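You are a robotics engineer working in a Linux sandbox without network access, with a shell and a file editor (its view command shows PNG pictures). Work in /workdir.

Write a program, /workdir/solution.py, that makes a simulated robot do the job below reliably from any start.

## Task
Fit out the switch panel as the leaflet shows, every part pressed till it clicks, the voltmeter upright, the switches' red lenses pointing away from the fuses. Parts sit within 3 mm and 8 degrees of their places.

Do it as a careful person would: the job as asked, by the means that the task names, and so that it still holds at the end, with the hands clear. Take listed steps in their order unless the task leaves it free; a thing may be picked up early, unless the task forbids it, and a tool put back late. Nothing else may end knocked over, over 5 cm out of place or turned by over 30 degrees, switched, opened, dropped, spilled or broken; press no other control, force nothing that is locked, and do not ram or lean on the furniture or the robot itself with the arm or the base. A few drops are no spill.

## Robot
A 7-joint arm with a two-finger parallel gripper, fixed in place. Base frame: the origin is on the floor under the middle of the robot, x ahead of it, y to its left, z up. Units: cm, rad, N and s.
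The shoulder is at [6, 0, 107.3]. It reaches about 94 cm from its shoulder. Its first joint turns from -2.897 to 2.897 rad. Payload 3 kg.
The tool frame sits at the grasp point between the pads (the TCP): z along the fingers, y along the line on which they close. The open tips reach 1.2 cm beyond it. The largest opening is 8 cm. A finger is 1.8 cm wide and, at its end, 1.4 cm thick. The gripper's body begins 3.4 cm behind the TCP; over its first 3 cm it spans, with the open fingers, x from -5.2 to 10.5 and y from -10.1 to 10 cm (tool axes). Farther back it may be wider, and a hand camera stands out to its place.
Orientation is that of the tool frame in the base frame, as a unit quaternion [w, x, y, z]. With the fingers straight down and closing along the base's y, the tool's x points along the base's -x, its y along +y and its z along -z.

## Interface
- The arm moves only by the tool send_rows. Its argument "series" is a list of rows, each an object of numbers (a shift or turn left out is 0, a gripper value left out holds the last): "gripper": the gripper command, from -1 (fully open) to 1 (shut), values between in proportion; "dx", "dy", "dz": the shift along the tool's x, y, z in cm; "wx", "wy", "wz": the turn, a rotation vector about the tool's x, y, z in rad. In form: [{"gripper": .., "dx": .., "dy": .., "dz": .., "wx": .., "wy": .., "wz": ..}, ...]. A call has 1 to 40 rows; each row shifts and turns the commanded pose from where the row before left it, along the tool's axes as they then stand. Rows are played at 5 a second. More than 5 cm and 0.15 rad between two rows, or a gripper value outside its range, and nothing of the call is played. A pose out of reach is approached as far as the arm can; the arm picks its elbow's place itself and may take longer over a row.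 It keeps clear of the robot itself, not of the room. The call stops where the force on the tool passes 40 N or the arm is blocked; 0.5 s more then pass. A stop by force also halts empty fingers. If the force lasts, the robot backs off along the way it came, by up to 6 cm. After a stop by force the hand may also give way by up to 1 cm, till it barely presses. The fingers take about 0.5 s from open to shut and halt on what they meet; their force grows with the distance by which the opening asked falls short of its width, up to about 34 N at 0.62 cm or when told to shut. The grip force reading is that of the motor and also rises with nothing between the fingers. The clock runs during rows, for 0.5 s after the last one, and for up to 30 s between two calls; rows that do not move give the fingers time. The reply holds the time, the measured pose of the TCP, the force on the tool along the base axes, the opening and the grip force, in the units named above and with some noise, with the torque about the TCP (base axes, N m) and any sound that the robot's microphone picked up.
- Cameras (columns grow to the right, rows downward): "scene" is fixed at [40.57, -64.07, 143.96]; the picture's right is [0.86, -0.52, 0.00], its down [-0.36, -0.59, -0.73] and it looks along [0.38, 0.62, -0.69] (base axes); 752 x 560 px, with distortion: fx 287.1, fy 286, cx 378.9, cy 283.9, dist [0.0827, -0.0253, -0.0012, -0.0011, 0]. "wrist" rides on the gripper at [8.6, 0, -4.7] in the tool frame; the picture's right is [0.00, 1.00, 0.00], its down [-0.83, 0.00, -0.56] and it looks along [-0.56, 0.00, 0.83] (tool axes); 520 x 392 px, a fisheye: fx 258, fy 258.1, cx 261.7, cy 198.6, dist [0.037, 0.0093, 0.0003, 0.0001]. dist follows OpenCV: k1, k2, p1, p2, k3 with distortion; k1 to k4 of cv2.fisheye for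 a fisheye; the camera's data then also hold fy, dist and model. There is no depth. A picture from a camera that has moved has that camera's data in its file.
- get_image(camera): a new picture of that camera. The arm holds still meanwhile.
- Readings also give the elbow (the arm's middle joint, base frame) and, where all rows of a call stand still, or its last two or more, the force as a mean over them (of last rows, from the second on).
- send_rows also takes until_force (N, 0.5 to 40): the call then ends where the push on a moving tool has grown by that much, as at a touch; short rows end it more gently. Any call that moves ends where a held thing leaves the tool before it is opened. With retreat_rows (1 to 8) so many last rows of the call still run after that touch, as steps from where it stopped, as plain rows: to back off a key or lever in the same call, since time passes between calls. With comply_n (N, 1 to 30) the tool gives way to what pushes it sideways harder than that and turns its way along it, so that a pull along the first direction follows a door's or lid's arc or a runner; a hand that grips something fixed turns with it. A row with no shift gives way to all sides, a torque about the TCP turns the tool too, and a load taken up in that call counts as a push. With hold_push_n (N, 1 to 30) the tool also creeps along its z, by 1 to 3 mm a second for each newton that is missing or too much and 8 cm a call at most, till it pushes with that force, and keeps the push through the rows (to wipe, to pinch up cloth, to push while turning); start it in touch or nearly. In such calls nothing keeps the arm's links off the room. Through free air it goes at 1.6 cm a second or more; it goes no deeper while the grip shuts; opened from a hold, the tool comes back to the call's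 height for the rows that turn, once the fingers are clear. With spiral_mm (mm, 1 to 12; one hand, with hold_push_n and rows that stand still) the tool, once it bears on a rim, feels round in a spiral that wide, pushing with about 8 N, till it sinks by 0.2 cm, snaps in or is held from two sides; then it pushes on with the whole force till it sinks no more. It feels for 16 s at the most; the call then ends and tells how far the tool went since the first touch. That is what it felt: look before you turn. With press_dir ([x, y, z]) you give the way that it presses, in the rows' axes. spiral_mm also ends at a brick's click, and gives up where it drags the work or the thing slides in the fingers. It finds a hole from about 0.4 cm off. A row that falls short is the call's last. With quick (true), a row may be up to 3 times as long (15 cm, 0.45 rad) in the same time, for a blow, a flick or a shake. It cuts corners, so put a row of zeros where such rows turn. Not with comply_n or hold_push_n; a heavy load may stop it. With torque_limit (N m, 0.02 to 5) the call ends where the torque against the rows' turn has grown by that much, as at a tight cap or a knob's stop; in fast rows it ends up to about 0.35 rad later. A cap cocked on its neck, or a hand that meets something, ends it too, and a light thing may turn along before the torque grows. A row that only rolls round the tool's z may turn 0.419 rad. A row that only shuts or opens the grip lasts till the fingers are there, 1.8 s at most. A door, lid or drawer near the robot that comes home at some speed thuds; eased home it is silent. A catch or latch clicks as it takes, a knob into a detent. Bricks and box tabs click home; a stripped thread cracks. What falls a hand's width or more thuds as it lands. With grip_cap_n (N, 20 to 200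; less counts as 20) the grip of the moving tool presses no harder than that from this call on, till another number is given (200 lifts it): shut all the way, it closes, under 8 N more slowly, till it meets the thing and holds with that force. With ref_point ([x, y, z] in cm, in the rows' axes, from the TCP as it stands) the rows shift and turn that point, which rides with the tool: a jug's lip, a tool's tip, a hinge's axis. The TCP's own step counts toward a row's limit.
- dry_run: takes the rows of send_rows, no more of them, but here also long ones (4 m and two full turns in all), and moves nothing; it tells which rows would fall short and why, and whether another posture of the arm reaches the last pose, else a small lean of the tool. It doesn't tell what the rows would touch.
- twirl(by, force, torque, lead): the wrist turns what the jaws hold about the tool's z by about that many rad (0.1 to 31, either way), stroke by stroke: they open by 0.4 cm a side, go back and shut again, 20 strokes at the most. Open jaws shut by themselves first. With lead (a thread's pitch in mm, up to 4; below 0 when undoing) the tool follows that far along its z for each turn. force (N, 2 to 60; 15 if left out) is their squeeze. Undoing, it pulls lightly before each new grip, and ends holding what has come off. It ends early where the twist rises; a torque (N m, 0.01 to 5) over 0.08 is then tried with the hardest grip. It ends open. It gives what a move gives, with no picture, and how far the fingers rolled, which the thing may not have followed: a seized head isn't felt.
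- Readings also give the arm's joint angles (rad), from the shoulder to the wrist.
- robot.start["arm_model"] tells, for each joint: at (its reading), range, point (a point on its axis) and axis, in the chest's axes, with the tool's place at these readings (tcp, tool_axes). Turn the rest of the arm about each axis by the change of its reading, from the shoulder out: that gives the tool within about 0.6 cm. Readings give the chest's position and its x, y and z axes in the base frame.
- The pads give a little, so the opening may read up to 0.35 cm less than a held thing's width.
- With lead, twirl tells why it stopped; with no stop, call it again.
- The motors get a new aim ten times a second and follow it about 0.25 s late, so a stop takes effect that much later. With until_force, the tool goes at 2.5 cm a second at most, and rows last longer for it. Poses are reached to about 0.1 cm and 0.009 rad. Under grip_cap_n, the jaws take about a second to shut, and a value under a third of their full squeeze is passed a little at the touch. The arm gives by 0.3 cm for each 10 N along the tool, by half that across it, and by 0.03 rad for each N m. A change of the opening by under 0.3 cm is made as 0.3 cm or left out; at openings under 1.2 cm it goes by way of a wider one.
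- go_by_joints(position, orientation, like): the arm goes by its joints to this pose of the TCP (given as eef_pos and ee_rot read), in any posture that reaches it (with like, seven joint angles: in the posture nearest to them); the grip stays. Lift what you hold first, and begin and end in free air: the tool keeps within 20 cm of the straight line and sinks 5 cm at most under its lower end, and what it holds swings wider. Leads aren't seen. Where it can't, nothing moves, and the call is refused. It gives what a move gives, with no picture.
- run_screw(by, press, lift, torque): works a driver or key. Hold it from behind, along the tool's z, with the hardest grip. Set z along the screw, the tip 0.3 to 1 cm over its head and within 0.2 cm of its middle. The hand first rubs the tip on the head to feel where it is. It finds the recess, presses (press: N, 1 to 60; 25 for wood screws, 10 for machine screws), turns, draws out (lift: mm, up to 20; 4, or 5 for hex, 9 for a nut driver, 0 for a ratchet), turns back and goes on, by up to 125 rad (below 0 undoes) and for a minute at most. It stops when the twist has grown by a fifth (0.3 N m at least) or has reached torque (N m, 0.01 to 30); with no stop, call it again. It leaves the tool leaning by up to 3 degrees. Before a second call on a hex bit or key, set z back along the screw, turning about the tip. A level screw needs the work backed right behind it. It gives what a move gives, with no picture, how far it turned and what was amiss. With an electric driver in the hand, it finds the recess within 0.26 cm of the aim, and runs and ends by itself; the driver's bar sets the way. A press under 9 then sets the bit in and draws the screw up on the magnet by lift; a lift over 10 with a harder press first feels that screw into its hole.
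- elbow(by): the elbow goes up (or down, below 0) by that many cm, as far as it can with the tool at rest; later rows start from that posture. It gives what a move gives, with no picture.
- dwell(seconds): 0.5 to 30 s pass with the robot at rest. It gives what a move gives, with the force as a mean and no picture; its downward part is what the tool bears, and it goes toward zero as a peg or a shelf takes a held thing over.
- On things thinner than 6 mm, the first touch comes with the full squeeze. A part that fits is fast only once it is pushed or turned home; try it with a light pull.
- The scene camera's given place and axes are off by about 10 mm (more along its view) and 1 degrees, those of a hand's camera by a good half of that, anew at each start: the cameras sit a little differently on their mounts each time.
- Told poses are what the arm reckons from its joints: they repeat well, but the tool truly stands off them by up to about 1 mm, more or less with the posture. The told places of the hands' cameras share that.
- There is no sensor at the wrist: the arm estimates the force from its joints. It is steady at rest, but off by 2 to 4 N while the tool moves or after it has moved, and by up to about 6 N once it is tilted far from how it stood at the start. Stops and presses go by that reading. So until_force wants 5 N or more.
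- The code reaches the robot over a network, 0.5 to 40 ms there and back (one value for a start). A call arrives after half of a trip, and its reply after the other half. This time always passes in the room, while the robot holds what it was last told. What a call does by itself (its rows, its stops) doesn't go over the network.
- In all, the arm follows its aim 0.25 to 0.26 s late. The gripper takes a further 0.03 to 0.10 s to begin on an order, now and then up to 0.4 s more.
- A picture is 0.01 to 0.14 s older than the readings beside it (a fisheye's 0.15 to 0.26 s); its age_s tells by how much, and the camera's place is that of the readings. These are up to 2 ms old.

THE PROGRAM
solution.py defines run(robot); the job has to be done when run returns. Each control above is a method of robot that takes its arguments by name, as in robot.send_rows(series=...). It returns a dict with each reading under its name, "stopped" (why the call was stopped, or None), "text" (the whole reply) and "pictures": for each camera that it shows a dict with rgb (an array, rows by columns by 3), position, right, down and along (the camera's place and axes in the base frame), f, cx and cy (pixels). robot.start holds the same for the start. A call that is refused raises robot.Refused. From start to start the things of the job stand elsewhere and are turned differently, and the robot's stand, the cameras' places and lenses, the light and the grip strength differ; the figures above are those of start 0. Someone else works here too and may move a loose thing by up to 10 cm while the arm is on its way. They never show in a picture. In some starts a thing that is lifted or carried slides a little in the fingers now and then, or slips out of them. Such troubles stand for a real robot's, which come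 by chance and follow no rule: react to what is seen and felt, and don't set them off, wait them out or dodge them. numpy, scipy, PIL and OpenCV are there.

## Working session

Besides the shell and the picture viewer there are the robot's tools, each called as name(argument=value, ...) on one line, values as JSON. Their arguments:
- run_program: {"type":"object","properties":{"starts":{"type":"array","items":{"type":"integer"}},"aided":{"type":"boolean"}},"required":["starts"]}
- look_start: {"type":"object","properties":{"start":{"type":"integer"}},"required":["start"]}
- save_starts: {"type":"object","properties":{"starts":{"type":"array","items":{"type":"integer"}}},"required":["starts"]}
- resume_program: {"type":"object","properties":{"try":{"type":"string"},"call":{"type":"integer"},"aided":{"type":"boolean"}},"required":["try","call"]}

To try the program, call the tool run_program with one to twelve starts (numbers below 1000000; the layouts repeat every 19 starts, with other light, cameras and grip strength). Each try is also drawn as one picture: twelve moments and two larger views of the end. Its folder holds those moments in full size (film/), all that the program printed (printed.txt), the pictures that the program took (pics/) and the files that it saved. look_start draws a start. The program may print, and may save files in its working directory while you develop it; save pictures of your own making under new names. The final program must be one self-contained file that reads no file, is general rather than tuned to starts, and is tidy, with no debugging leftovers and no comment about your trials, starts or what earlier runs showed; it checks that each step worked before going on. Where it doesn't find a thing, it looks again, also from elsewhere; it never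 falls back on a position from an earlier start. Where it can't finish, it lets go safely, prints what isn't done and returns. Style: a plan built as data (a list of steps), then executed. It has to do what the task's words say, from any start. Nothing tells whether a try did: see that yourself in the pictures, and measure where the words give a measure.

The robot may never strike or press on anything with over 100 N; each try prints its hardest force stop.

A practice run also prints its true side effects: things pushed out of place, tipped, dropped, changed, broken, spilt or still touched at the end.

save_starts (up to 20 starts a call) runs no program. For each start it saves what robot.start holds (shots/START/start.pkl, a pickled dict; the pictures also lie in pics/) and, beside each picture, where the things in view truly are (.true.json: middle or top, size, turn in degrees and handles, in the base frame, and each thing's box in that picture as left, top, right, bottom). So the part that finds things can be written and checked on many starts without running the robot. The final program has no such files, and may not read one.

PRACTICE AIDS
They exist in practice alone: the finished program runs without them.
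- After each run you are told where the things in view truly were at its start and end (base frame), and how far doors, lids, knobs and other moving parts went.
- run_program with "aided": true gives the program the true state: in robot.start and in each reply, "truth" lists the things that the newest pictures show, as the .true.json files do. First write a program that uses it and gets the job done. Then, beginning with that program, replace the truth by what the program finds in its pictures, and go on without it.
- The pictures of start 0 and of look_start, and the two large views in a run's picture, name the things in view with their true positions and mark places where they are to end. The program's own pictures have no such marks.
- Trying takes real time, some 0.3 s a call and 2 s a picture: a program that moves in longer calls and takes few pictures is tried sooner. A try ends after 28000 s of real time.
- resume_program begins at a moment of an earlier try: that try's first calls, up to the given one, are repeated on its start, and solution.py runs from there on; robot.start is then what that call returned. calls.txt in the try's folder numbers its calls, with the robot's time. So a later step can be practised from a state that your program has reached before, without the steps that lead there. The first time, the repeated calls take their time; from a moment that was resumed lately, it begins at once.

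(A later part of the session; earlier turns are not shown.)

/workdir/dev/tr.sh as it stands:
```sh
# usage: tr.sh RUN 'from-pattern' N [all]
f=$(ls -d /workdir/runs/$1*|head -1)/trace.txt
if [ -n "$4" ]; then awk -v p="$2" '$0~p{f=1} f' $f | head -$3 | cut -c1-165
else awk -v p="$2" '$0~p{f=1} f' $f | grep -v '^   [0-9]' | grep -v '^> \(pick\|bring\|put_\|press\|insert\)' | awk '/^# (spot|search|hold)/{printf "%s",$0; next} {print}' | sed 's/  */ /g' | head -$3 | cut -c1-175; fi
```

View /workdir/runs/053_start20007/film.png

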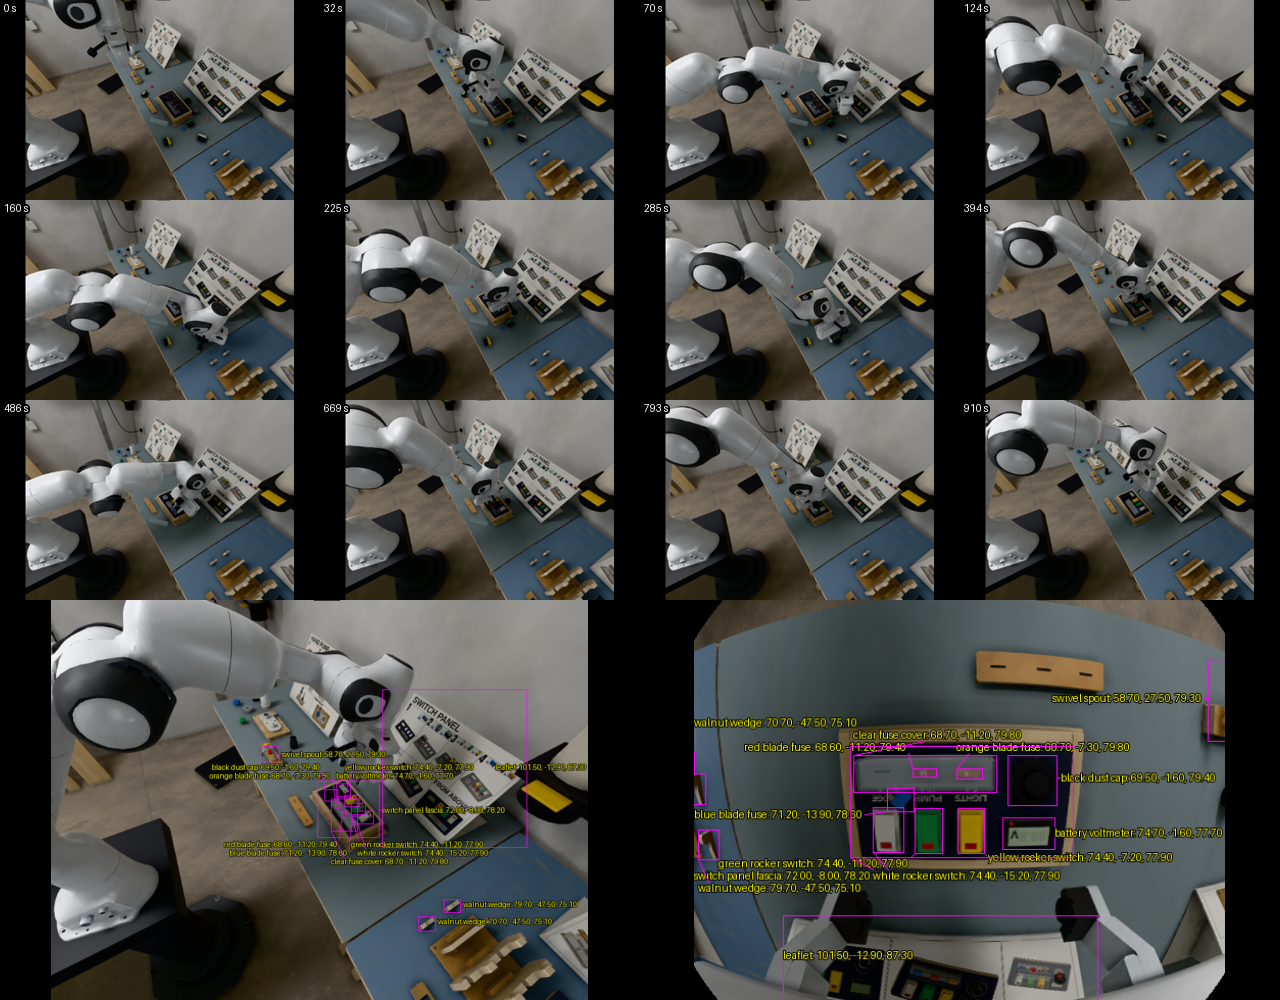

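```bash
cd /workdir/runs/053_start20007; cat printed.txt; ls pics | grep png | tr '\n' ' '; echo; grep get_image calls.txt | tail -32 | tr '\n' ';'; cat ../../dev/trace.py
```

```text
Setback: the fuse cover doesn't enter its seat.
The panel is fitted out.
000_scene.png 000_wrist.png 002_scene.png 007_wrist.png 011_wrist.png 016_wrist.png 021_wrist.png 025_wrist.png 030_wrist.png 034_wrist.png 039_wrist.png 043_wrist.png 048_wrist.png 053_wrist.png 058_wrist.png 073_wrist.png 091_wrist.png 106_wrist.png 125_wrist.png 149_wrist.png 175_wrist.png 189_wrist.png 207_wrist.png 232_wrist.png 257_wrist.png 271_wrist.png 286_wrist.png 309_wrist.png 322_wrist.png 338_wrist.png 361_wrist.png 378_wrist.png 423_wrist.png 448_wrist.png 464_wrist.png 481_wrist.png 507_wrist.png 525_wrist.png 565_wrist.png 569_wrist.png 574_wrist.png 590_wrist.png 599_wrist.png 613_wrist.png 619_wrist.png 631_wrist.png 647_wrist.png 661_wrist.png 683_wrist.png 696_wrist.png 730_wrist.png 
129 177.3 s get_image;152 208.4 s get_image;165 219.9 s get_image;181 246.3 s get_image;204 280.8 s get_image;227 312.4 s get_image;240 324.8 s get_image;254 348.3 s get_image;275 377.8 s get_image;288 388.5 s get_image;303 408.1 s get_image;325 433.1 s get_image;341 458.9 s get_image;384 510.3 s get_image;408 535.4 s get_image;423 554.1 s get_image;439 575.7 s get_image;464 609.1 s get_image;481 635.6 s get_image;520 686.5 s get_image;524 689.2 s get_image;529 701.4 s get_image;544 720.9 s get_image;553 739.2 s get_image;566 750.6 s get_image;572 764.5 s get_image;584 781.3 s get_image;599 802.4 s get_image;613 817.8 s get_image;634 841.5 s get_image;647 853.6 s get_image;680 910.1 s get_image;

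# ---- dev tracing
import pickle, time as _time
TRUE_NAME={'voltmeter':'voltmeter','charger':'charger','yellow switch':'yellow rocker','green switch':'green rocker','white switch':'white rocker','orange fuse':'orange blade','red fuse':'red blade','blue fuse':'blue blade','dust cap':'dust cap','fuse cover':'fuse cover'}
np.set_printoptions(precision=2,suppress=True,linewidth=200)
_T={'truth':[],'n':0,'pics':[]}
def _w(*a):
    with open('trace.txt','a') as f: print(*a,file=f)
def _true(part):
    for t in _T['truth'] or []:
        if TRUE_NAME[part.name] in t['name']:
            F=_T['job'].arm.frame
            return carry(inverse(F),t['centre']),t['yaw']-heading(F[:2,0])/DEG,t['tilt']
def _cmp(part,at):
    t=_true(part); m=carry(at,part.shape.middle)
    return f"{m} yaw {heading(at[:2,0])/DEG:.1f}"+(f" true-est {t[0]-m} tyaw {t[1]:.0f} tilt {t[2]}" if t else "")
def trace(tag,*a):
    out=[];part=None
    for x in a:
        if isinstance(x,Part): part=x; out.append(x.name)
        elif isinstance(x,np.ndarray) and x.shape==(4,4): out.append('\n      '+_cmp(part,x))
        elif isinstance(x,Sighting): out.append(f"\n      [sup {x.support:.1f} col {x.colour:.2f} edge {x.edges:.2f} exp {x.exposed:.2f}] "+_cmp(part,x.pose))
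        elif isinstance(x,float): out.append(f"{x:.2f}")
        else: out.append(str(x))
    _w('#',tag,*out)
class _Robot:
    def __init__(s,r): s.r=r; s.start=r.start; s.Refused=r.Refused
    def __getattr__(s,name):
        def call(**k):
            o=getattr(s.r,name)(**k); _T['n']+=1; job=_T.get('job')
            if o.get('truth'): _T['truth']=o['truth']
            if name=='get_image':
                _T['truth']=o.get('truth')
                _T['pics'].append(dict(call=_T['n'],camera=k['camera'],measured=job.arm.measured,opening=job.arm.opening,frame=job.arm.frame,offset=job.offset,leaflet=job.leaflet,truth=o.get('truth'),poses={p.name:p.pose for p in job.parts},held=job.held and (job.held[0].name,job.held[1].hold)))
                pickle.dump(_T['pics'],open('log.pkl','wb')); _w(f"   {_T['n']} picture {len(_T['pics'])}")
            elif name=='dry_run':
                if o.get('would fall short'): _w('#',_T['n'],'dry',o['would fall short'][:120])
            else:
                F=job.arm.frame
                _w(f"   {_T['n']} t{o['time']:.0f} r{len(k.get('series',[]))} {carry(inverse(F),o['eef_pos'])} F{(np.array(o['contact_force'])@F[:3,:3]).round(1)} w{o['width']:.2f}",o.get('heard') or '',(o['stopped'] or '')[:70])
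            return o
        return call
def _wrap(cls,name,after=None):
    f=getattr(cls,name)
    def g(s,*a,**k):
        if not after: _w('>',name,*[x.name for x in a if isinstance(x,Part)])
        r=f(s,*a,**k)
        if after: after(s,r,*a)
        return r
    setattr(cls,name,g)
for _n in ('find','approach','pick','bring','put_down','insert','press_home','recover','survey','slide'):
    if hasattr(Job,_n): _wrap(Job,_n)
_wrap(Job,'__init__',lambda s,r,*a:_T.update(job=s))
_wrap(Job,'spot',lambda s,r,v,p,*a:trace('spot',p,r))
_wrap(Job,'search_in',lambda s,r,v,p,*a:trace('search',p,p.pose if r else None))
_wrap(Planner,'next_move',lambda s,m:trace('plan',s.part,m and f"{'final' if m.final else 'stage'} w{m.grip and m.grip.width} o{m.opening:.2f} rough {m.grip and m.grip.rough} merit {m.merit:.1f} pick {(np.array(attitude(s.part.pose@m.hold))/DEG).round()} place {(np.array(attitude(m.goal@m.hold))/DEG).round()} at {m.goal[:3,3]} hold {m.hold[:3,3]}"))
_run=run
def run(robot):
    t=_time.process_time(); _run(_Robot(robot)); job=_T['job']
    print('unfitted',[p.name for p in job.parts if not p.clicked],'calls',_T['n'],'cpu %.0f'%(_time.process_time()-t))

_print=print
def print(*a,**k):
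    _print(*a,**k)
    if 'file' not in k: _w('!',*a)
```

```bash
cd /workdir/runs/053_start20007; python - <<'E'
from PIL import Image, ImageDraw
n=[378,423,448,464,481,507,525,565,569,574,590,599,613,619,631,647]
W=Image.new('RGB',(4*390,4*294))
for i,k in enumerate(n):
    im=Image.open(f'pics/{k}_wrist.png').resize((390,294)); ImageDraw.Draw(im).text((4,4),str(k),fill='yellow'); W.paste(im,(i%4*390,i//4*294))
W.save('/tmp/m.png')
E
sed -n '341,392p;481,520p' calls.txt | tr '\n' ';'
```

```text
341 458.9 s get_image;342 460.7 s send_rows;343 461.4 s send_rows;344 463.9 s send_rows;345 465.2 s send_rows;346 466.3 s send_rows;347 467.4 s send_rows;348 468.5 s send_rows;349 469.6 s send_rows;350 470.8 s send_rows;351 471.7 s send_rows;352 472.4 s send_rows;353 473.1 s send_rows;354 473.8 s send_rows;355 474.7 s send_rows;356 476.8 s send_rows;357 478.1 s send_rows;358 479.2 s send_rows;359 480.3 s send_rows;360 481.4 s send_rows;361 482.5 s send_rows;362 483.3 s send_rows;363 484.0 s send_rows;364 484.7 s send_rows;365 485.4 s send_rows;366 486.1 s send_rows;367 486.9 s send_rows;368 489.0 s send_rows;369 490.5 s send_rows;370 491.6 s send_rows;371 492.7 s send_rows;372 493.8 s send_rows;373 494.9 s send_rows;374 496.1 s send_rows;375 497.2 s send_rows;376 498.3 s send_rows;377 499.4 s send_rows;378 501.2 s send_rows;379 502.3 s send_rows;380 502.9 s dry_run;381 507.9 s send_rows;382 509.4 s send_rows;383 510.3 s send_rows;384 510.3 s get_image;385 510.6 s dry_run;386 511.3 s send_rows;387 512.8 s send_rows;388 512.8 s dry_run;389 512.9 s dry_run;390 515.0 s send_rows;391 517.9 s send_rows;392 519.2 s send_rows;481 635.6 s get_image;482 637.2 s send_rows;483 637.9 s send_rows;484 638.7 s send_rows;485 641.2 s send_rows;486 642.7 s send_rows;487 643.8 s send_rows;488 644.9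 s send_rows;489 646.0 s send_rows;490 647.2 s send_rows;491 648.3 s send_rows;492 649.4 s send_rows;493 650.5 s send_rows;494 651.8 s send_rows;495 653.0 s send_rows;496 654.7 s send_rows;497 655.8 s send_rows;498 656.0 s dry_run;499 660.5 s send_rows;500 661.6 s send_rows;501 664.1 s send_rows;502 665.4 s send_rows;503 666.6 s send_rows;504 667.7 s send_rows;505 668.8 s send_rows;506 669.9 s send_rows;507 671.0 s send_rows;508 672.2 s send_rows;509 673.3 s send_rows;510 674.4 s send_rows;511 675.9 s send_rows;512 677.0 s send_rows;513 678.2 s send_rows;514 679.5 s send_rows;515 680.6 s send_rows;516 681.0 s dry_run;517 684.1 s send_rows;518 685.6 s send_rows;519 686.5 s send_rows;520 686.5 s get_image;
```

View /tmp/m.png

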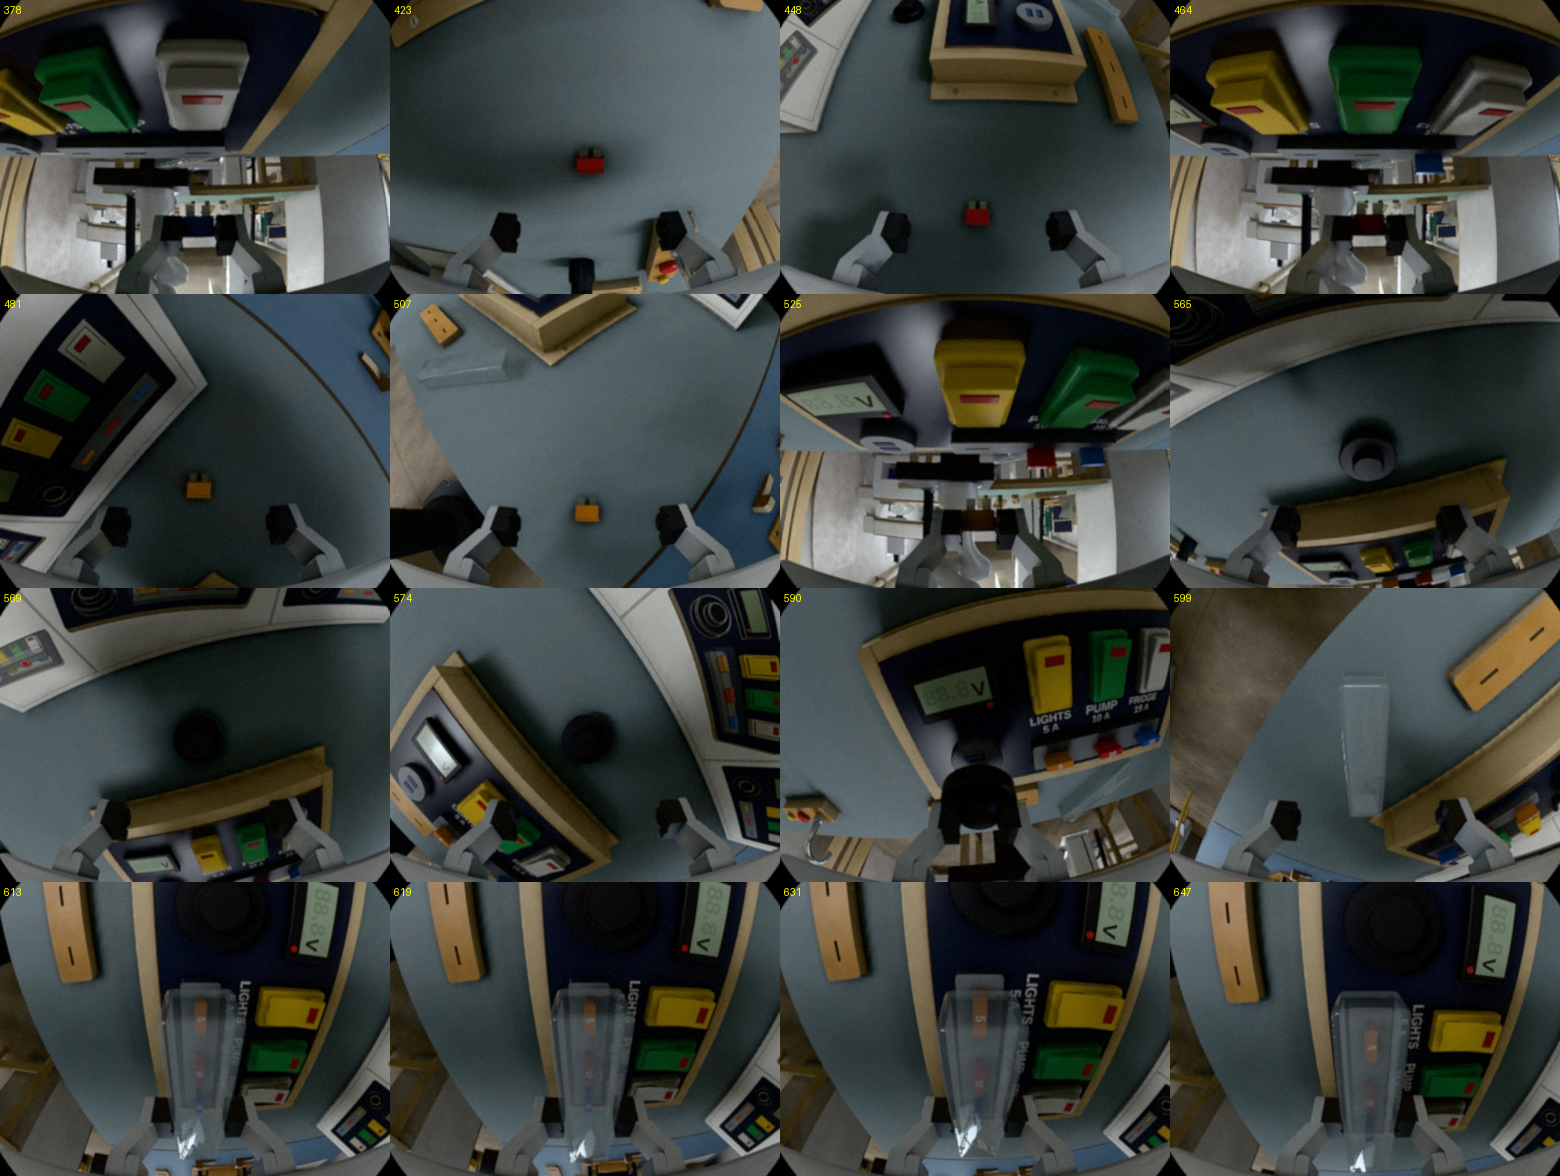

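```bash
cd /workdir/runs/053_start20007; python - <<'E'
from PIL import Image, ImageDraw
import numpy as np
n=[613,619,631,647,661,683,696,730]
W=Image.new('RGB',(4*400,2*560))
for i,k in enumerate(n):
    im=Image.open(f'pics/{k}_wrist.png').convert('RGB')
    a=(np.asarray(im)/255.)**0.65*255; im=Image.fromarray(a.astype('uint8'))
    im=im.crop((160,112,360,392) if k not in(730,) else (130,60,330,340)).resize((400,560),Image.LANCZOS); ImageDraw.Draw(im).text((4,4),str(k),fill='yellow'); W.paste(im,(i%4*400,i//4*560))
W.save('/tmp/m.png')
E
sed -n '553,680p' calls.txt | sed 's/ s send_rows//' | tr '\n' ';'
```

```text
553 739.2 s get_image;554 740.6 s dry_run;555 741.5;556 742.9;557 742.9 s dry_run;558 742.9 s dry_run;559 744.6;560 746.0;561 747.3;562 747.3 s dry_run;563 749.6;564 749.7 s dry_run;565 750.6;566 750.6 s get_image;567 752.2;568 752.9;569 761.9;570 763.6;571 764.5;572 764.5 s get_image;573 765.4;574 766.9;575 771.7;576 772.9;577 774.0;578 775.1;579 776.2;580 777.3;581 778.5;582 780.4;583 781.3;584 781.3 s get_image;585 782.1;586 782.8;587 783.5;588 784.2;589 785.0;590 792.8;591 793.9;592 795.0;593 796.1;594 797.3;595 798.4;596 799.5;597 801.4;598 802.4;599 802.4 s get_image;600 803.1;601 803.8;602 804.5;603 805.3;604 808.2;605 809.3;606 810.4;607 811.6;608 812.7;609 813.8;610 814.9;611 816.8;612 817.8;613 817.8 s get_image;614 818.5;615 819.5;616 820.2;617 820.9;618 821.6;619 822.3;620 826.9;621 828.6;622 828.7 s dry_run;623 831.0;624 833.2;625 834.1;626 835.3;627 836.4;628 837.5;629 838.2;630 838.4 s dry_run;631 839.3;632 840.6;633 841.5;634 841.5 s get_image;635 843.5 s dry_run;636 844.3;637 845.6;638 845.6 s dry_run;639 845.7 s dry_run;640 847.4;641 848.7;642 850.2;643 850.3 s dry_run;644 852.6;645 852.7 s dry_run;646 853.6;647 853.6 s get_image;648 855.2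;649 872.1;650 873.3;651 874.4;652 875.5;653 876.6;654 877.7;655 878.9;656 880.4;657 881.5;658 882.6;659 883.9;660 885.1;661 885.2 s dry_run;662 888.5;663 889.8;664 892.7;665 893.8;666 894.9;667 896.0;668 897.2;669 898.3;670 899.4;671 900.5;672 902.0;673 903.2;674 904.3;675 905.4;676 905.7 s dry_run;677 907.6;678 909.1;679 910.0;680 910.1 s get_image;
```

View /tmp/m.png

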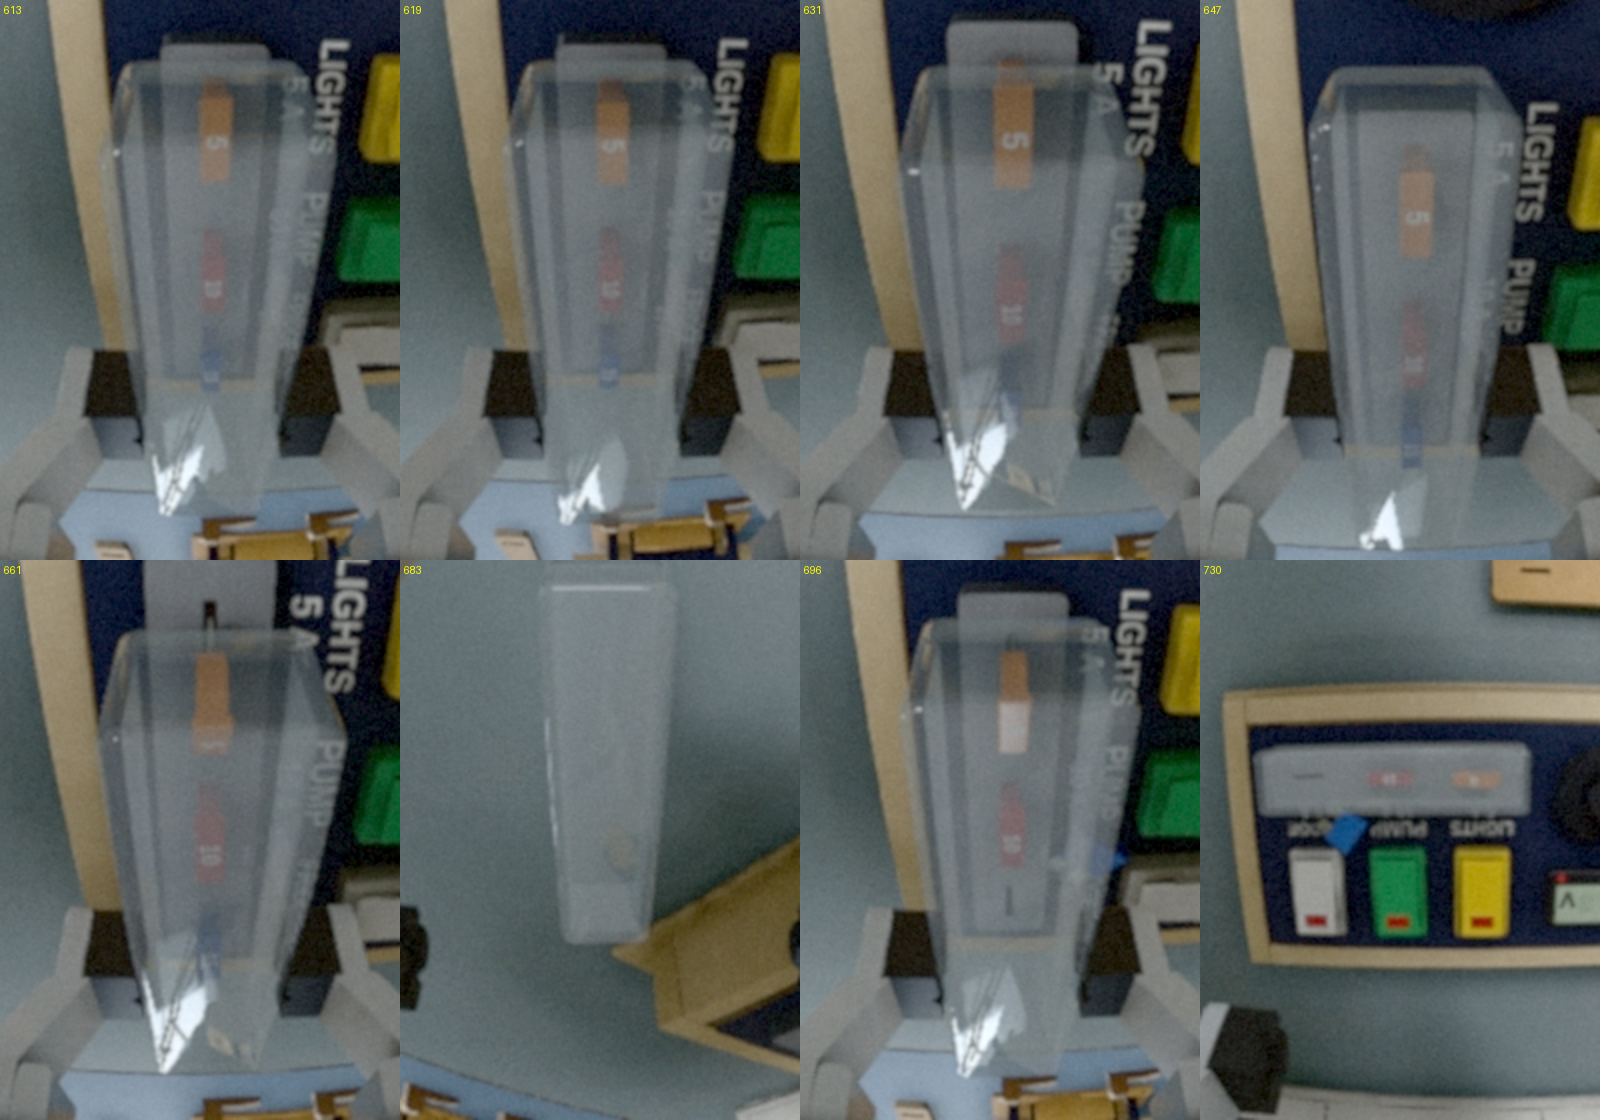

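```bash
cd /workdir; sh dev/tr.sh 052_start19002 '> approach fuse cover' 130 all | cut -c1-150
```

```text
> approach fuse cover
# plan fuse cover final w2.72 o4.12 rough False merit 4.2 pick [-267.    0.    0.] place [-0.  0.  0.] at [ 3.2 -3.4  4.3] hold [0.  0.  2.3]
   538 t735 r27 [ 13.01 -14.64   6.95] F[0.7 1.  2.1] w3.06  
   539 t736 r3 [ 12.97 -14.66   6.9 ] F[0.8 0.9 1.4] w7.96  
   540 t737 r2 [ 12.97 -14.66   6.91] F[0.8 0.9 1.4] w7.96  
   541 picture 41
# spot fuse cover 
      [sup 0.7 col 0.72 edge 0.57 exp 1.00] [ 13.02 -14.27   1.24] yaw 92.0
   543 t740 r4 [ 12.9  -12.4    9.42] F[0.3 0.3 0.8] w7.96  
   544 t741 r2 [ 12.88 -12.37   9.41] F[0.7 0.5 1.1] w7.96  
   545 picture 42
# spot fuse cover 
      [sup 0.9 col 0.85 edge 0.70 exp 1.00] [ 13.03 -14.61   1.24] yaw 92.0
   547 t743 r4 [ 13.01 -14.58   6.84] F[1.6 0.1 1.5] w7.96  
   548 t744 r3 [ 13.01 -14.58   6.83] F[1.4 0.2 1.5] w4.16  
> pick fuse cover
   551 t746 r6 [ 13.02 -14.54   4.01] F[1.7 1.  1.7] w4.16  
   552 t748 r4 [ 13.01 -14.57   2.31] F[1.  0.5 2.3] w4.16  
   553 t749 r3 [ 13.01 -14.57   2.31] F[1.1 0.5 2.2] w2.72  
> bring fuse cover
   555 t752 r15 [ 3.22 -3.37  9.87] F[1.5 0.4 1.5] w2.70  
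> insert fuse cover
   557 t753 r2 [ 3.22 -3.36  9.87] F[1.6 0.5 1.5] w2.70  
   558 picture 43
# hold fuse cover 
      [ 3.18 -3.36  8.8 ] yaw 0.2 
      [ 3.19 -3.36  8.73] yaw 0.2 0.64 [0.01 0.   0.07 0.91]
   559 t755 r4 [ 3.2  -3.44  7.96] F[2.3 0.9 2.1] w2.70  
   560 t761 r3 [ 3.25 -3.57  6.99] F[0.8 1.  2. ] w2.70  stopped in row 3: it sank and bears again, or is held from two sides; 
# felt 0.00 0.38 [ 0.01 -0.17] 0
# pushed 0.38 0
   561 t762 r6 [ 3.23 -3.57  9.89] F[ 1.1  0.6 -0.1] w2.70  
   562 t763 r2 [ 3.24 -3.56  9.87] F[1.1 0.6 0. ] w2.70  
   563 picture 44
# hold fuse cover 
      [ 3.2  -3.54  8.8 ] yaw -0.1 
      [ 3.36 -3.54  8.7 ] yaw -0.1 0.57 [-0.12  0.    0.1   2.16]
   564 t764 r1 [ 4.12 -3.34  9.86] F[-0.1 -0.1  0.9] w2.70  
   565 t766 r4 [ 4.14 -3.36  8.75] F[ 0.6 -0.   1.8] w2.70  stopped in row 4: the force on the tool changed by as much as was aske
   566 t766 r2 [ 4.12 -3.36  8.74] F[ 0.7 -0.1  2.8] w2.70  stopped in row 2: the force on the tool changed by as much as was aske
   567 t768 r3 [ 4.16 -3.38  9.81] F[0.8 1.2 0. ] w2.70  
   568 t768 r2 [ 4.16 -3.38  9.79] F[0.7 1.3 0.1] w2.70  
   569 picture 45
# hold fuse cover 
      [ 4.12 -3.38  8.72] yaw 0.1 
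      [ 4.2  -3.38  8.45] yaw 0.0 0.32 [-0.09  0.    0.27 -0.41]
   570 t769 r1 [ 2.34 -3.41  9.77] F[2.  1.3 0.5] w2.70  
   571 t771 r4 [ 2.41 -3.42  8.87] F[1.1 1.7 0.3] w2.70  stopped in row 4: the force on the tool changed by as much as was aske
   572 t772 r2 [ 2.38 -3.38  8.8 ] F[1.5 0.7 0.8] w2.70  stopped in row 2: the force on the tool changed by as much as was aske
   573 t773 r3 [ 2.35 -3.37  9.95] F[0.6 1.4 0.4] w2.70  
   574 t774 r2 [ 2.36 -3.38  9.92] F[0.7 1.3 0.3] w2.70  
   575 picture 46
# hold fuse cover 
      [ 2.33 -3.38  8.85] yaw -0.1 
      [ 2.42 -3.38  8.71] yaw -0.1 0.62 [-0.07  0.    0.14  0.97]
   576 t775 r1 [ 4.95 -3.39  9.92] F[0.7 1.  2.5] w2.70  
   577 t776 r5 [ 4.91 -3.37  8.9 ] F[1.3 1.6 2.3] w2.70  stopped in row 4: the force on the tool changed by as much as was aske
   578 t777 r2 [ 4.93 -3.37  8.85] F[0.9 1.4 2.8] w2.70  stopped in row 2: the force on the tool changed by as much as was aske
   579 t778 r3 [ 4.92 -3.39  9.88] F[1.  0.6 0.8] w2.70  
   580 t779 r2 [ 4.93 -3.38  9.86] F[0.9 0.6 1.1] w2.70  
   581 picture 47
# hold fuse cover 
      [ 4.89 -3.38  8.79] yaw -0.1 
      [ 4.88 -3.38  8.47] yaw -0.1 0.42 [-0.07  0.    0.32 -3.47]
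   582 t780 r1 [ 1.47 -3.47  9.94] F[0.4 0.9 1.2] w2.70  
   583 t781 r5 [ 1.51 -3.48  8.89] F[1.5 0.7 0.8] w2.70  stopped in row 4: the force on the tool changed by as much as was aske
   584 t782 r2 [ 1.53 -3.43  8.8 ] F[ 1.6  1.6 -0.8] w2.70  stopped in row 2: the force on the tool changed by as much as was aske
   585 t783 r3 [ 1.51 -3.42  9.94] F[0.5 0.9 0.2] w2.70  
! Setback: the fuse cover doesn't enter its seat.
> recover
> bring fuse cover
   587 t787 r15 [ 13.05 -14.58   4.23] F[1.  1.2 1. ] w2.70  
> put_down fuse cover
   588 t789 r9 [ 13.03 -14.64   2.54] F[0.  0.5 1.7] w2.70  stopped in row 9: the force on the tool changed by as much as was aske
   589 t790 r3 [ 13.03 -14.64   2.54] F[0.  0.3 2.3] w2.70  stopped in row 3: the force on the tool changed by as much as was aske
   590 t791 r1 [ 13.05 -14.63   2.62] F[-0.2  0.3  1.3] w2.70  
   591 t792 r3 [ 13.05 -14.63   2.62] F[-0.1  0.4  1.5] w3.60  
   592 t793 r3 [ 13.04 -14.67   7.17] F[ 0.7 -0.3  1.5] w3.60  
   593 t794 r1 [ 13.06 -14.55  10.19] F[1.7 0.4 1.4] w3.60  
> approach fuse cover
# plan fuse cover final w2.72 o4.12 rough False merit 4.2 pick [-268.    0.    0.] place [-0.  0.  0.] at [ 3.2 -3.4  4.3] hold [0.  0.  2.3]
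   595 t795 r2 [ 12.98 -14.65   6.77] F[0.8 1.  2.2] w3.60  
   596 t796 r3 [ 12.98 -14.66   6.74] F[1.  1.  2.7] w7.97  
   597 t798 r2 [ 12.98 -14.66   6.75] F[1.  1.  2.6] w7.97  
   598 picture 48
# spot fuse cover 
      [sup 0.7 col 0.73 edge 0.58 exp 1.00] [ 13.15 -14.43   1.24] yaw 90.5
   600 t801 r4 [ 12.97 -12.38   9.51] F[0.8 1.1 1.1] w7.97  
   601 t802 r2 [ 12.96 -12.34   9.5 ] F[0.7 1.2 0.9] w7.97  
   602 picture 49
# spot fuse cover 
      [sup 0.9 col 0.85 edge 0.70 exp 1.00] [ 12.95 -14.63   1.24] yaw 92.0
   604 t805 r4 [ 12.95 -14.56   6.75] F[0.3 0.8 2.4] w7.97  
   605 t806 r3 [ 12.95 -14.56   6.76] F[0.2 0.7 2.3] w4.07  
> pick fuse cover
   608 t808 r6 [ 12.97 -14.51   4.06] F[1.2 0.5 1.3] w4.07  
   609 t808 r1 [ 12.92 -14.7    4.04] F[0.4 0.6 1.2] w4.07  
   610 t810 r4 [ 12.93 -14.68   2.38] F[1.3 1.4 2.3] w4.07  
   611 t811 r3 [ 12.93 -14.68   2.37] F[1.2 1.4 2.4] w2.72  
> bring fuse cover
   613 t815 r15 [ 3.14 -3.34  9.97] F[0.  0.8 1.5] w2.72  
> insert fuse cover
   615 t816 r2 [ 3.13 -3.35  9.96] F[0.3 1.1 1.4] w2.72  
   616 picture 50
# hold fuse cover 
      [ 3.18 -3.35  8.83] yaw -0.2 
      [ 3.25 -3.35  8.74] yaw -0.2 0.45 [-0.07 -0.    0.09 -0.22]
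   617 t817 r4 [ 3.12 -3.32  7.86] F[0.1 0.4 1.5] w2.72  
   618 t818 r1 [ 3.12 -3.51  8.04] F[0.1 0.7 1.3] w2.72  
   619 t818 r1 [ 3.18 -3.39  7.96] F[0.8 0.4 1.2] w2.72  
   620 t821 r3 [ 3.17 -3.37  6.77] F[ 0.6 -0.1  2.4] w2.72  stopped in row 3: it sank and bears again, or is held from two sides; 
# felt 0.00 0.10 [0.02 0.03] 0
   621 t822 r3 [ 3.17 -3.36  6.75] F[ 0.5 -2.8  8.3] w2.72  
   622 t823 r3 [ 3.17 -3.35  6.74] F[ 0.2 -5.6 14.6] w2.72  
   623 t824 r3 [ 3.18 -3.35  6.72] F[-0.3 -8.3 20.8] w2.72  
   624 t825 r3 [ 3.17 -3.39  6.63] F[ -1.  -11.3  25.9] w2.72 snap 
# pushed -0.04 1
   625 t827 r4 [ 3.17 -3.39  6.63] F[-0.1 -2.7  8.7] w2.72  
   626 t828 r3 [ 3.17 -3.39  6.63] F[ 0.1 -0.7  4.8] w2.72  
   627 t829 r3 [ 3.16 -3.39  6.54] F[0.4 0.1 2.2] w3.61  
   628 t830 r3 [ 3.18 -3.43 10.97] F[0.5 0.6 0.8] w3.61  
> press_home fuse cover
   630 t834 r16 [ 0.05  0.3  20.29] F[1.  1.  1.5] w3.61  
   631 t836 r3 [ 0.06  0.3  20.28] F[0.9 0.7 1.4] w8.00  
   632 t836 r2 [ 0.06  0.3  20.29] F[0.9 0.8 1.4] w8.00  
   633 picture 51
# inspect voltmeter c0.97 e0.90; white switch c0.74 e0.89; green switch c0.77 e0.87; yellow switch c0.85 e0.95; dust cap c0.60 e0.90; fuse cover c0.52
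! The panel is fitted out.
! unfitted [] calls 633 cpu 60
```

```bash
cd /workdir; for f in runs/04[0-9]*/trace.txt runs/05[12]*/trace.txt; do echo -n "$(dirname $f | cut -c6-): "; awk '/> approach fuse cover/{f=1} f' $f | grep '^# \(felt\|pushed\|touch\|pressed\)\|^!' | sed 's/^# //; s/  */ /g; s/Setback: the fuse cover//; s/! The panel is fitted out.//' | tr '\n' '|' | cut -c1-330; echo; done
```

```text
041_start0: felt 0.00 0.10 [ 0.11 -0.11] 0|pushed -0.03 1||! unfitted [] calls 960 cpu 187|

041_start13: ! DROP fuse cover 9 24 [ 12.71 -10.57 9.89]|! Setback: deliberate drop.|!  doesn't enter its seat.|!  doesn't enter its seat.|!  doesn't enter its seat.|! GAVE UP ['fuse cover']||! unfitted ['dust cap', 'fuse cover'] calls 1476 cpu 1645|

041_start2: ! DROP fuse cover 9 15 [ 6.97 -7.71 9.95]|! Setback: deliberate drop.|!  is nowhere to be seen.|!  is nowhere to be seen.|!  is nowhere to be seen.|! GAVE UP ['fuse cover']||! unfitted ['fuse cover'] calls 1329 cpu 525|

041_start4: ! DROP fuse cover 6 15 [7.51 8.88 9.88]|! Setback: deliberate drop.|! Setback: the fingers closed to 2.8 cm on the fuse cover.|! Setback: the fingers closed to 0.0 cm on the fuse cover.|! Setback: the fingers closed to 0.0 cm on the fuse cover.|! GAVE UP ['fuse cover']||! unfitted ['charger', 'dust cap', 'fuse cover'] calls 1753

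044_start5: ! DROP fuse cover 25 26 [ 3.13 -3.37 9.91]|! Setback: deliberate drop.|!  is nowhere to be seen.|!  is nowhere to be seen.|!  is nowhere to be seen.|felt 0.00 0.06 [0.04 0.02] 0|pushed -0.03 0|touch True [0.01 0.04 0.6 ] 0.00|pressed [0.01 0.05 0.49] 0|!  doesn't click.|! Setback: there is no way to take the fuse cover.|! DROP f

045_start5: ! DROP fuse cover 24 26 [ 3.19 -3.92 9.83]|! Setback: deliberate drop.|! DROP fuse cover 1 2 [26.04 -4.02 3.68]|! Setback: deliberate drop.|! Setback: the fingers closed to 1.1 cm on the fuse cover.|!  is nowhere to be seen.|!  is nowhere to be seen.|! DROP fuse cover 7 8 [ 3.13 -3.45 9.94]|! Setback: deliberate drop.|! DROP fus

046_start5: ! DROP fuse cover 16 26 [ 2.06 -8.86 9.89]|! Setback: deliberate drop.|! DROP fuse cover 5 7 [ 18.14 -11.6 5.28]|! Setback: deliberate drop.|!  lies on another side.|! DROP fuse cover 12 21 [12.72 -5.24 10. ]|! Setback: deliberate drop.|!  lies on another side.|felt 0.00 0.10 [-0.1 -0.02] 0|pushed -0.02 1||! unfitted [] calls 26

047_start15: ! Setback: the arm was stopped on its way (stopped in row 6: the held thing left the tool; the commanded pose is now the measured one).|felt 0.00 0.22 [-0.18 -0.04] 0|pushed 0.10 1||! unfitted [] calls 728 cpu 55|

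047_start17: felt 0.00 0.19 [-0.1 -0.05] 0|pushed 0.06 1||! unfitted [] calls 684 cpu 66|

047_start18: felt 0.00 0.14 [0.21 0.04] 0|pushed 0.02 1||! unfitted [] calls 544 cpu 48|

047_start3: felt 0.00 0.11 [-0.05 0.12] 0|pushed -0.01 1||! unfitted [] calls 752 cpu 86|

048_start12: ! DROP fuse cover 4 9 [16.51 -8.8 9.89]|! Setback: deliberate drop.|! DROP fuse cover 3 7 [ 11.12 -11.41 9.93]|! Setback: deliberate drop.|! Setback: the arm was stopped on its way (stopped in row 4: the held thing left the tool; the commanded pose is now the measured one).|! DROP fuse cover 3 6 [ 9.31 -7.64 9.87]|! Setback: del

048_start17: ! DROP fuse cover 15 20 [ 8.36 -3.58 9.92]|! Setback: deliberate drop.|! DROP fuse cover 2 7 [15.71 -1.93 10.39]|! Setback: deliberate drop.|! Setback: the fingers closed to 1.0 cm on the fuse cover.|! Setback: there is no way to take the fuse cover.|!  lies on another side.|!  lies on another side.|! DROP fuse cover 5 10 [-11.0

048_start18: ! DROP fuse cover 10 14 [ 7.05 -2.19 10.85]|! Setback: deliberate drop.|! Setback: the fingers closed to 2.2 cm on the fuse cover.|! Setback: the fingers closed to 2.2 cm on the fuse cover.|!  lies on another side.|!  lies on another side.|! Setback: the arm was stopped on its way (stopped in row 28: the force on the tool passed

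048_start9: ! DROP fuse cover 5 10 [16.65 -7.36 9.85]|! Setback: deliberate drop.|!  doesn't enter its seat.|! DROP fuse cover 10 21 [15.22 -9.48 9.88]|! Setback: deliberate drop.|! DROP fuse cover 12 12 [ 3.12 -3.41 10.82]|! Setback: deliberate drop.|touch True [0.05 0.06 0.21] 0.00|pressed [0.03 0.04 0.07] 1||! unfitted [] calls 1219 cpu 

049_start10: ! DROP fuse cover 2 9 [-18.27 -1.38 9.9 ]|! Setback: drop.|felt 0.00 -0.26 [ 0.06 -0. ] 1|pushed -0.26 1||! unfitted [] calls 837 cpu 147|

049_start14: ! DROP fuse cover 1 6 [ 2.73 10.73 10.77]|! Setback: drop.|felt 0.00 0.08 [-0.04 0.05] 0|pushed -0.02 1||! unfitted [] calls 1186 cpu 280|

049_start16: ! DROP fuse cover 6 9 [ 9.59 -5.88 9.81]|! Setback: drop.|!  doesn't enter its seat.|felt 0.00 0.08 [0.3 0.06] 0|pushed -0.03 1||! unfitted [] calls 1156 cpu 208|

049_start17: ! DROP fuse cover 9 20 [15.93 -4.07 9.9 ]|! Setback: drop.|felt 0.00 0.42 [-0.04 0.04] 0|pushed 0.42 0|felt -0.86 0.62 [-0.7 -0.12] 0|pushed 0.62 0|!  doesn't enter its seat.|felt 0.00 0.05 [ 0.02 -0.1 ] 0|pushed -0.05 1||! unfitted [] calls 1101 cpu 167|

049_start6: ! DROP fuse cover 5 6 [ 3.25 -3.5 9.89]|! Setback: drop.|touch True [0.06 0.05 0.18] 0.00|pressed [0.07 0.01 0.05] 1||! unfitted [] calls 1085 cpu 172|

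049_start7: ! DROP fuse cover 3 9 [ 19.92 -10.2 9.95]|! Setback: drop.|felt 0.00 0.13 [ 0.02 -0.18] 0|pushed -0.00 1||! unfitted [] calls 1153 cpu 170|

051_start6614: felt 0.00 0.15 [-0.02 0.04] 0|pushed 0.01 1||! unfitted [] calls 564 cpu 60|

052_start19001: felt 0.00 0.11 [ 0.01 -0.07] 0|pushed -0.02 1||! unfitted [] calls 538 cpu 61|

052_start19002: felt 0.00 0.38 [ 0.01 -0.17] 0|pushed 0.38 0|!  doesn't enter its seat.|felt 0.00 0.10 [0.02 0.03] 0|pushed -0.04 1||! unfitted [] calls 633 cpu 60|

052_start19003: felt 0.00 0.10 [-0.07 0.07] 0|pushed -0.02 1||! unfitted [] calls 615 cpu 69|

052_start19004: felt 0.00 0.37 [0.15 0.02] 0|pushed 0.37 0|!  doesn't enter its seat.|felt 0.00 0.10 [ 0.08 -0.03] 0|pushed -0.04 1||! unfitted [] calls 726 cpu 81|
```

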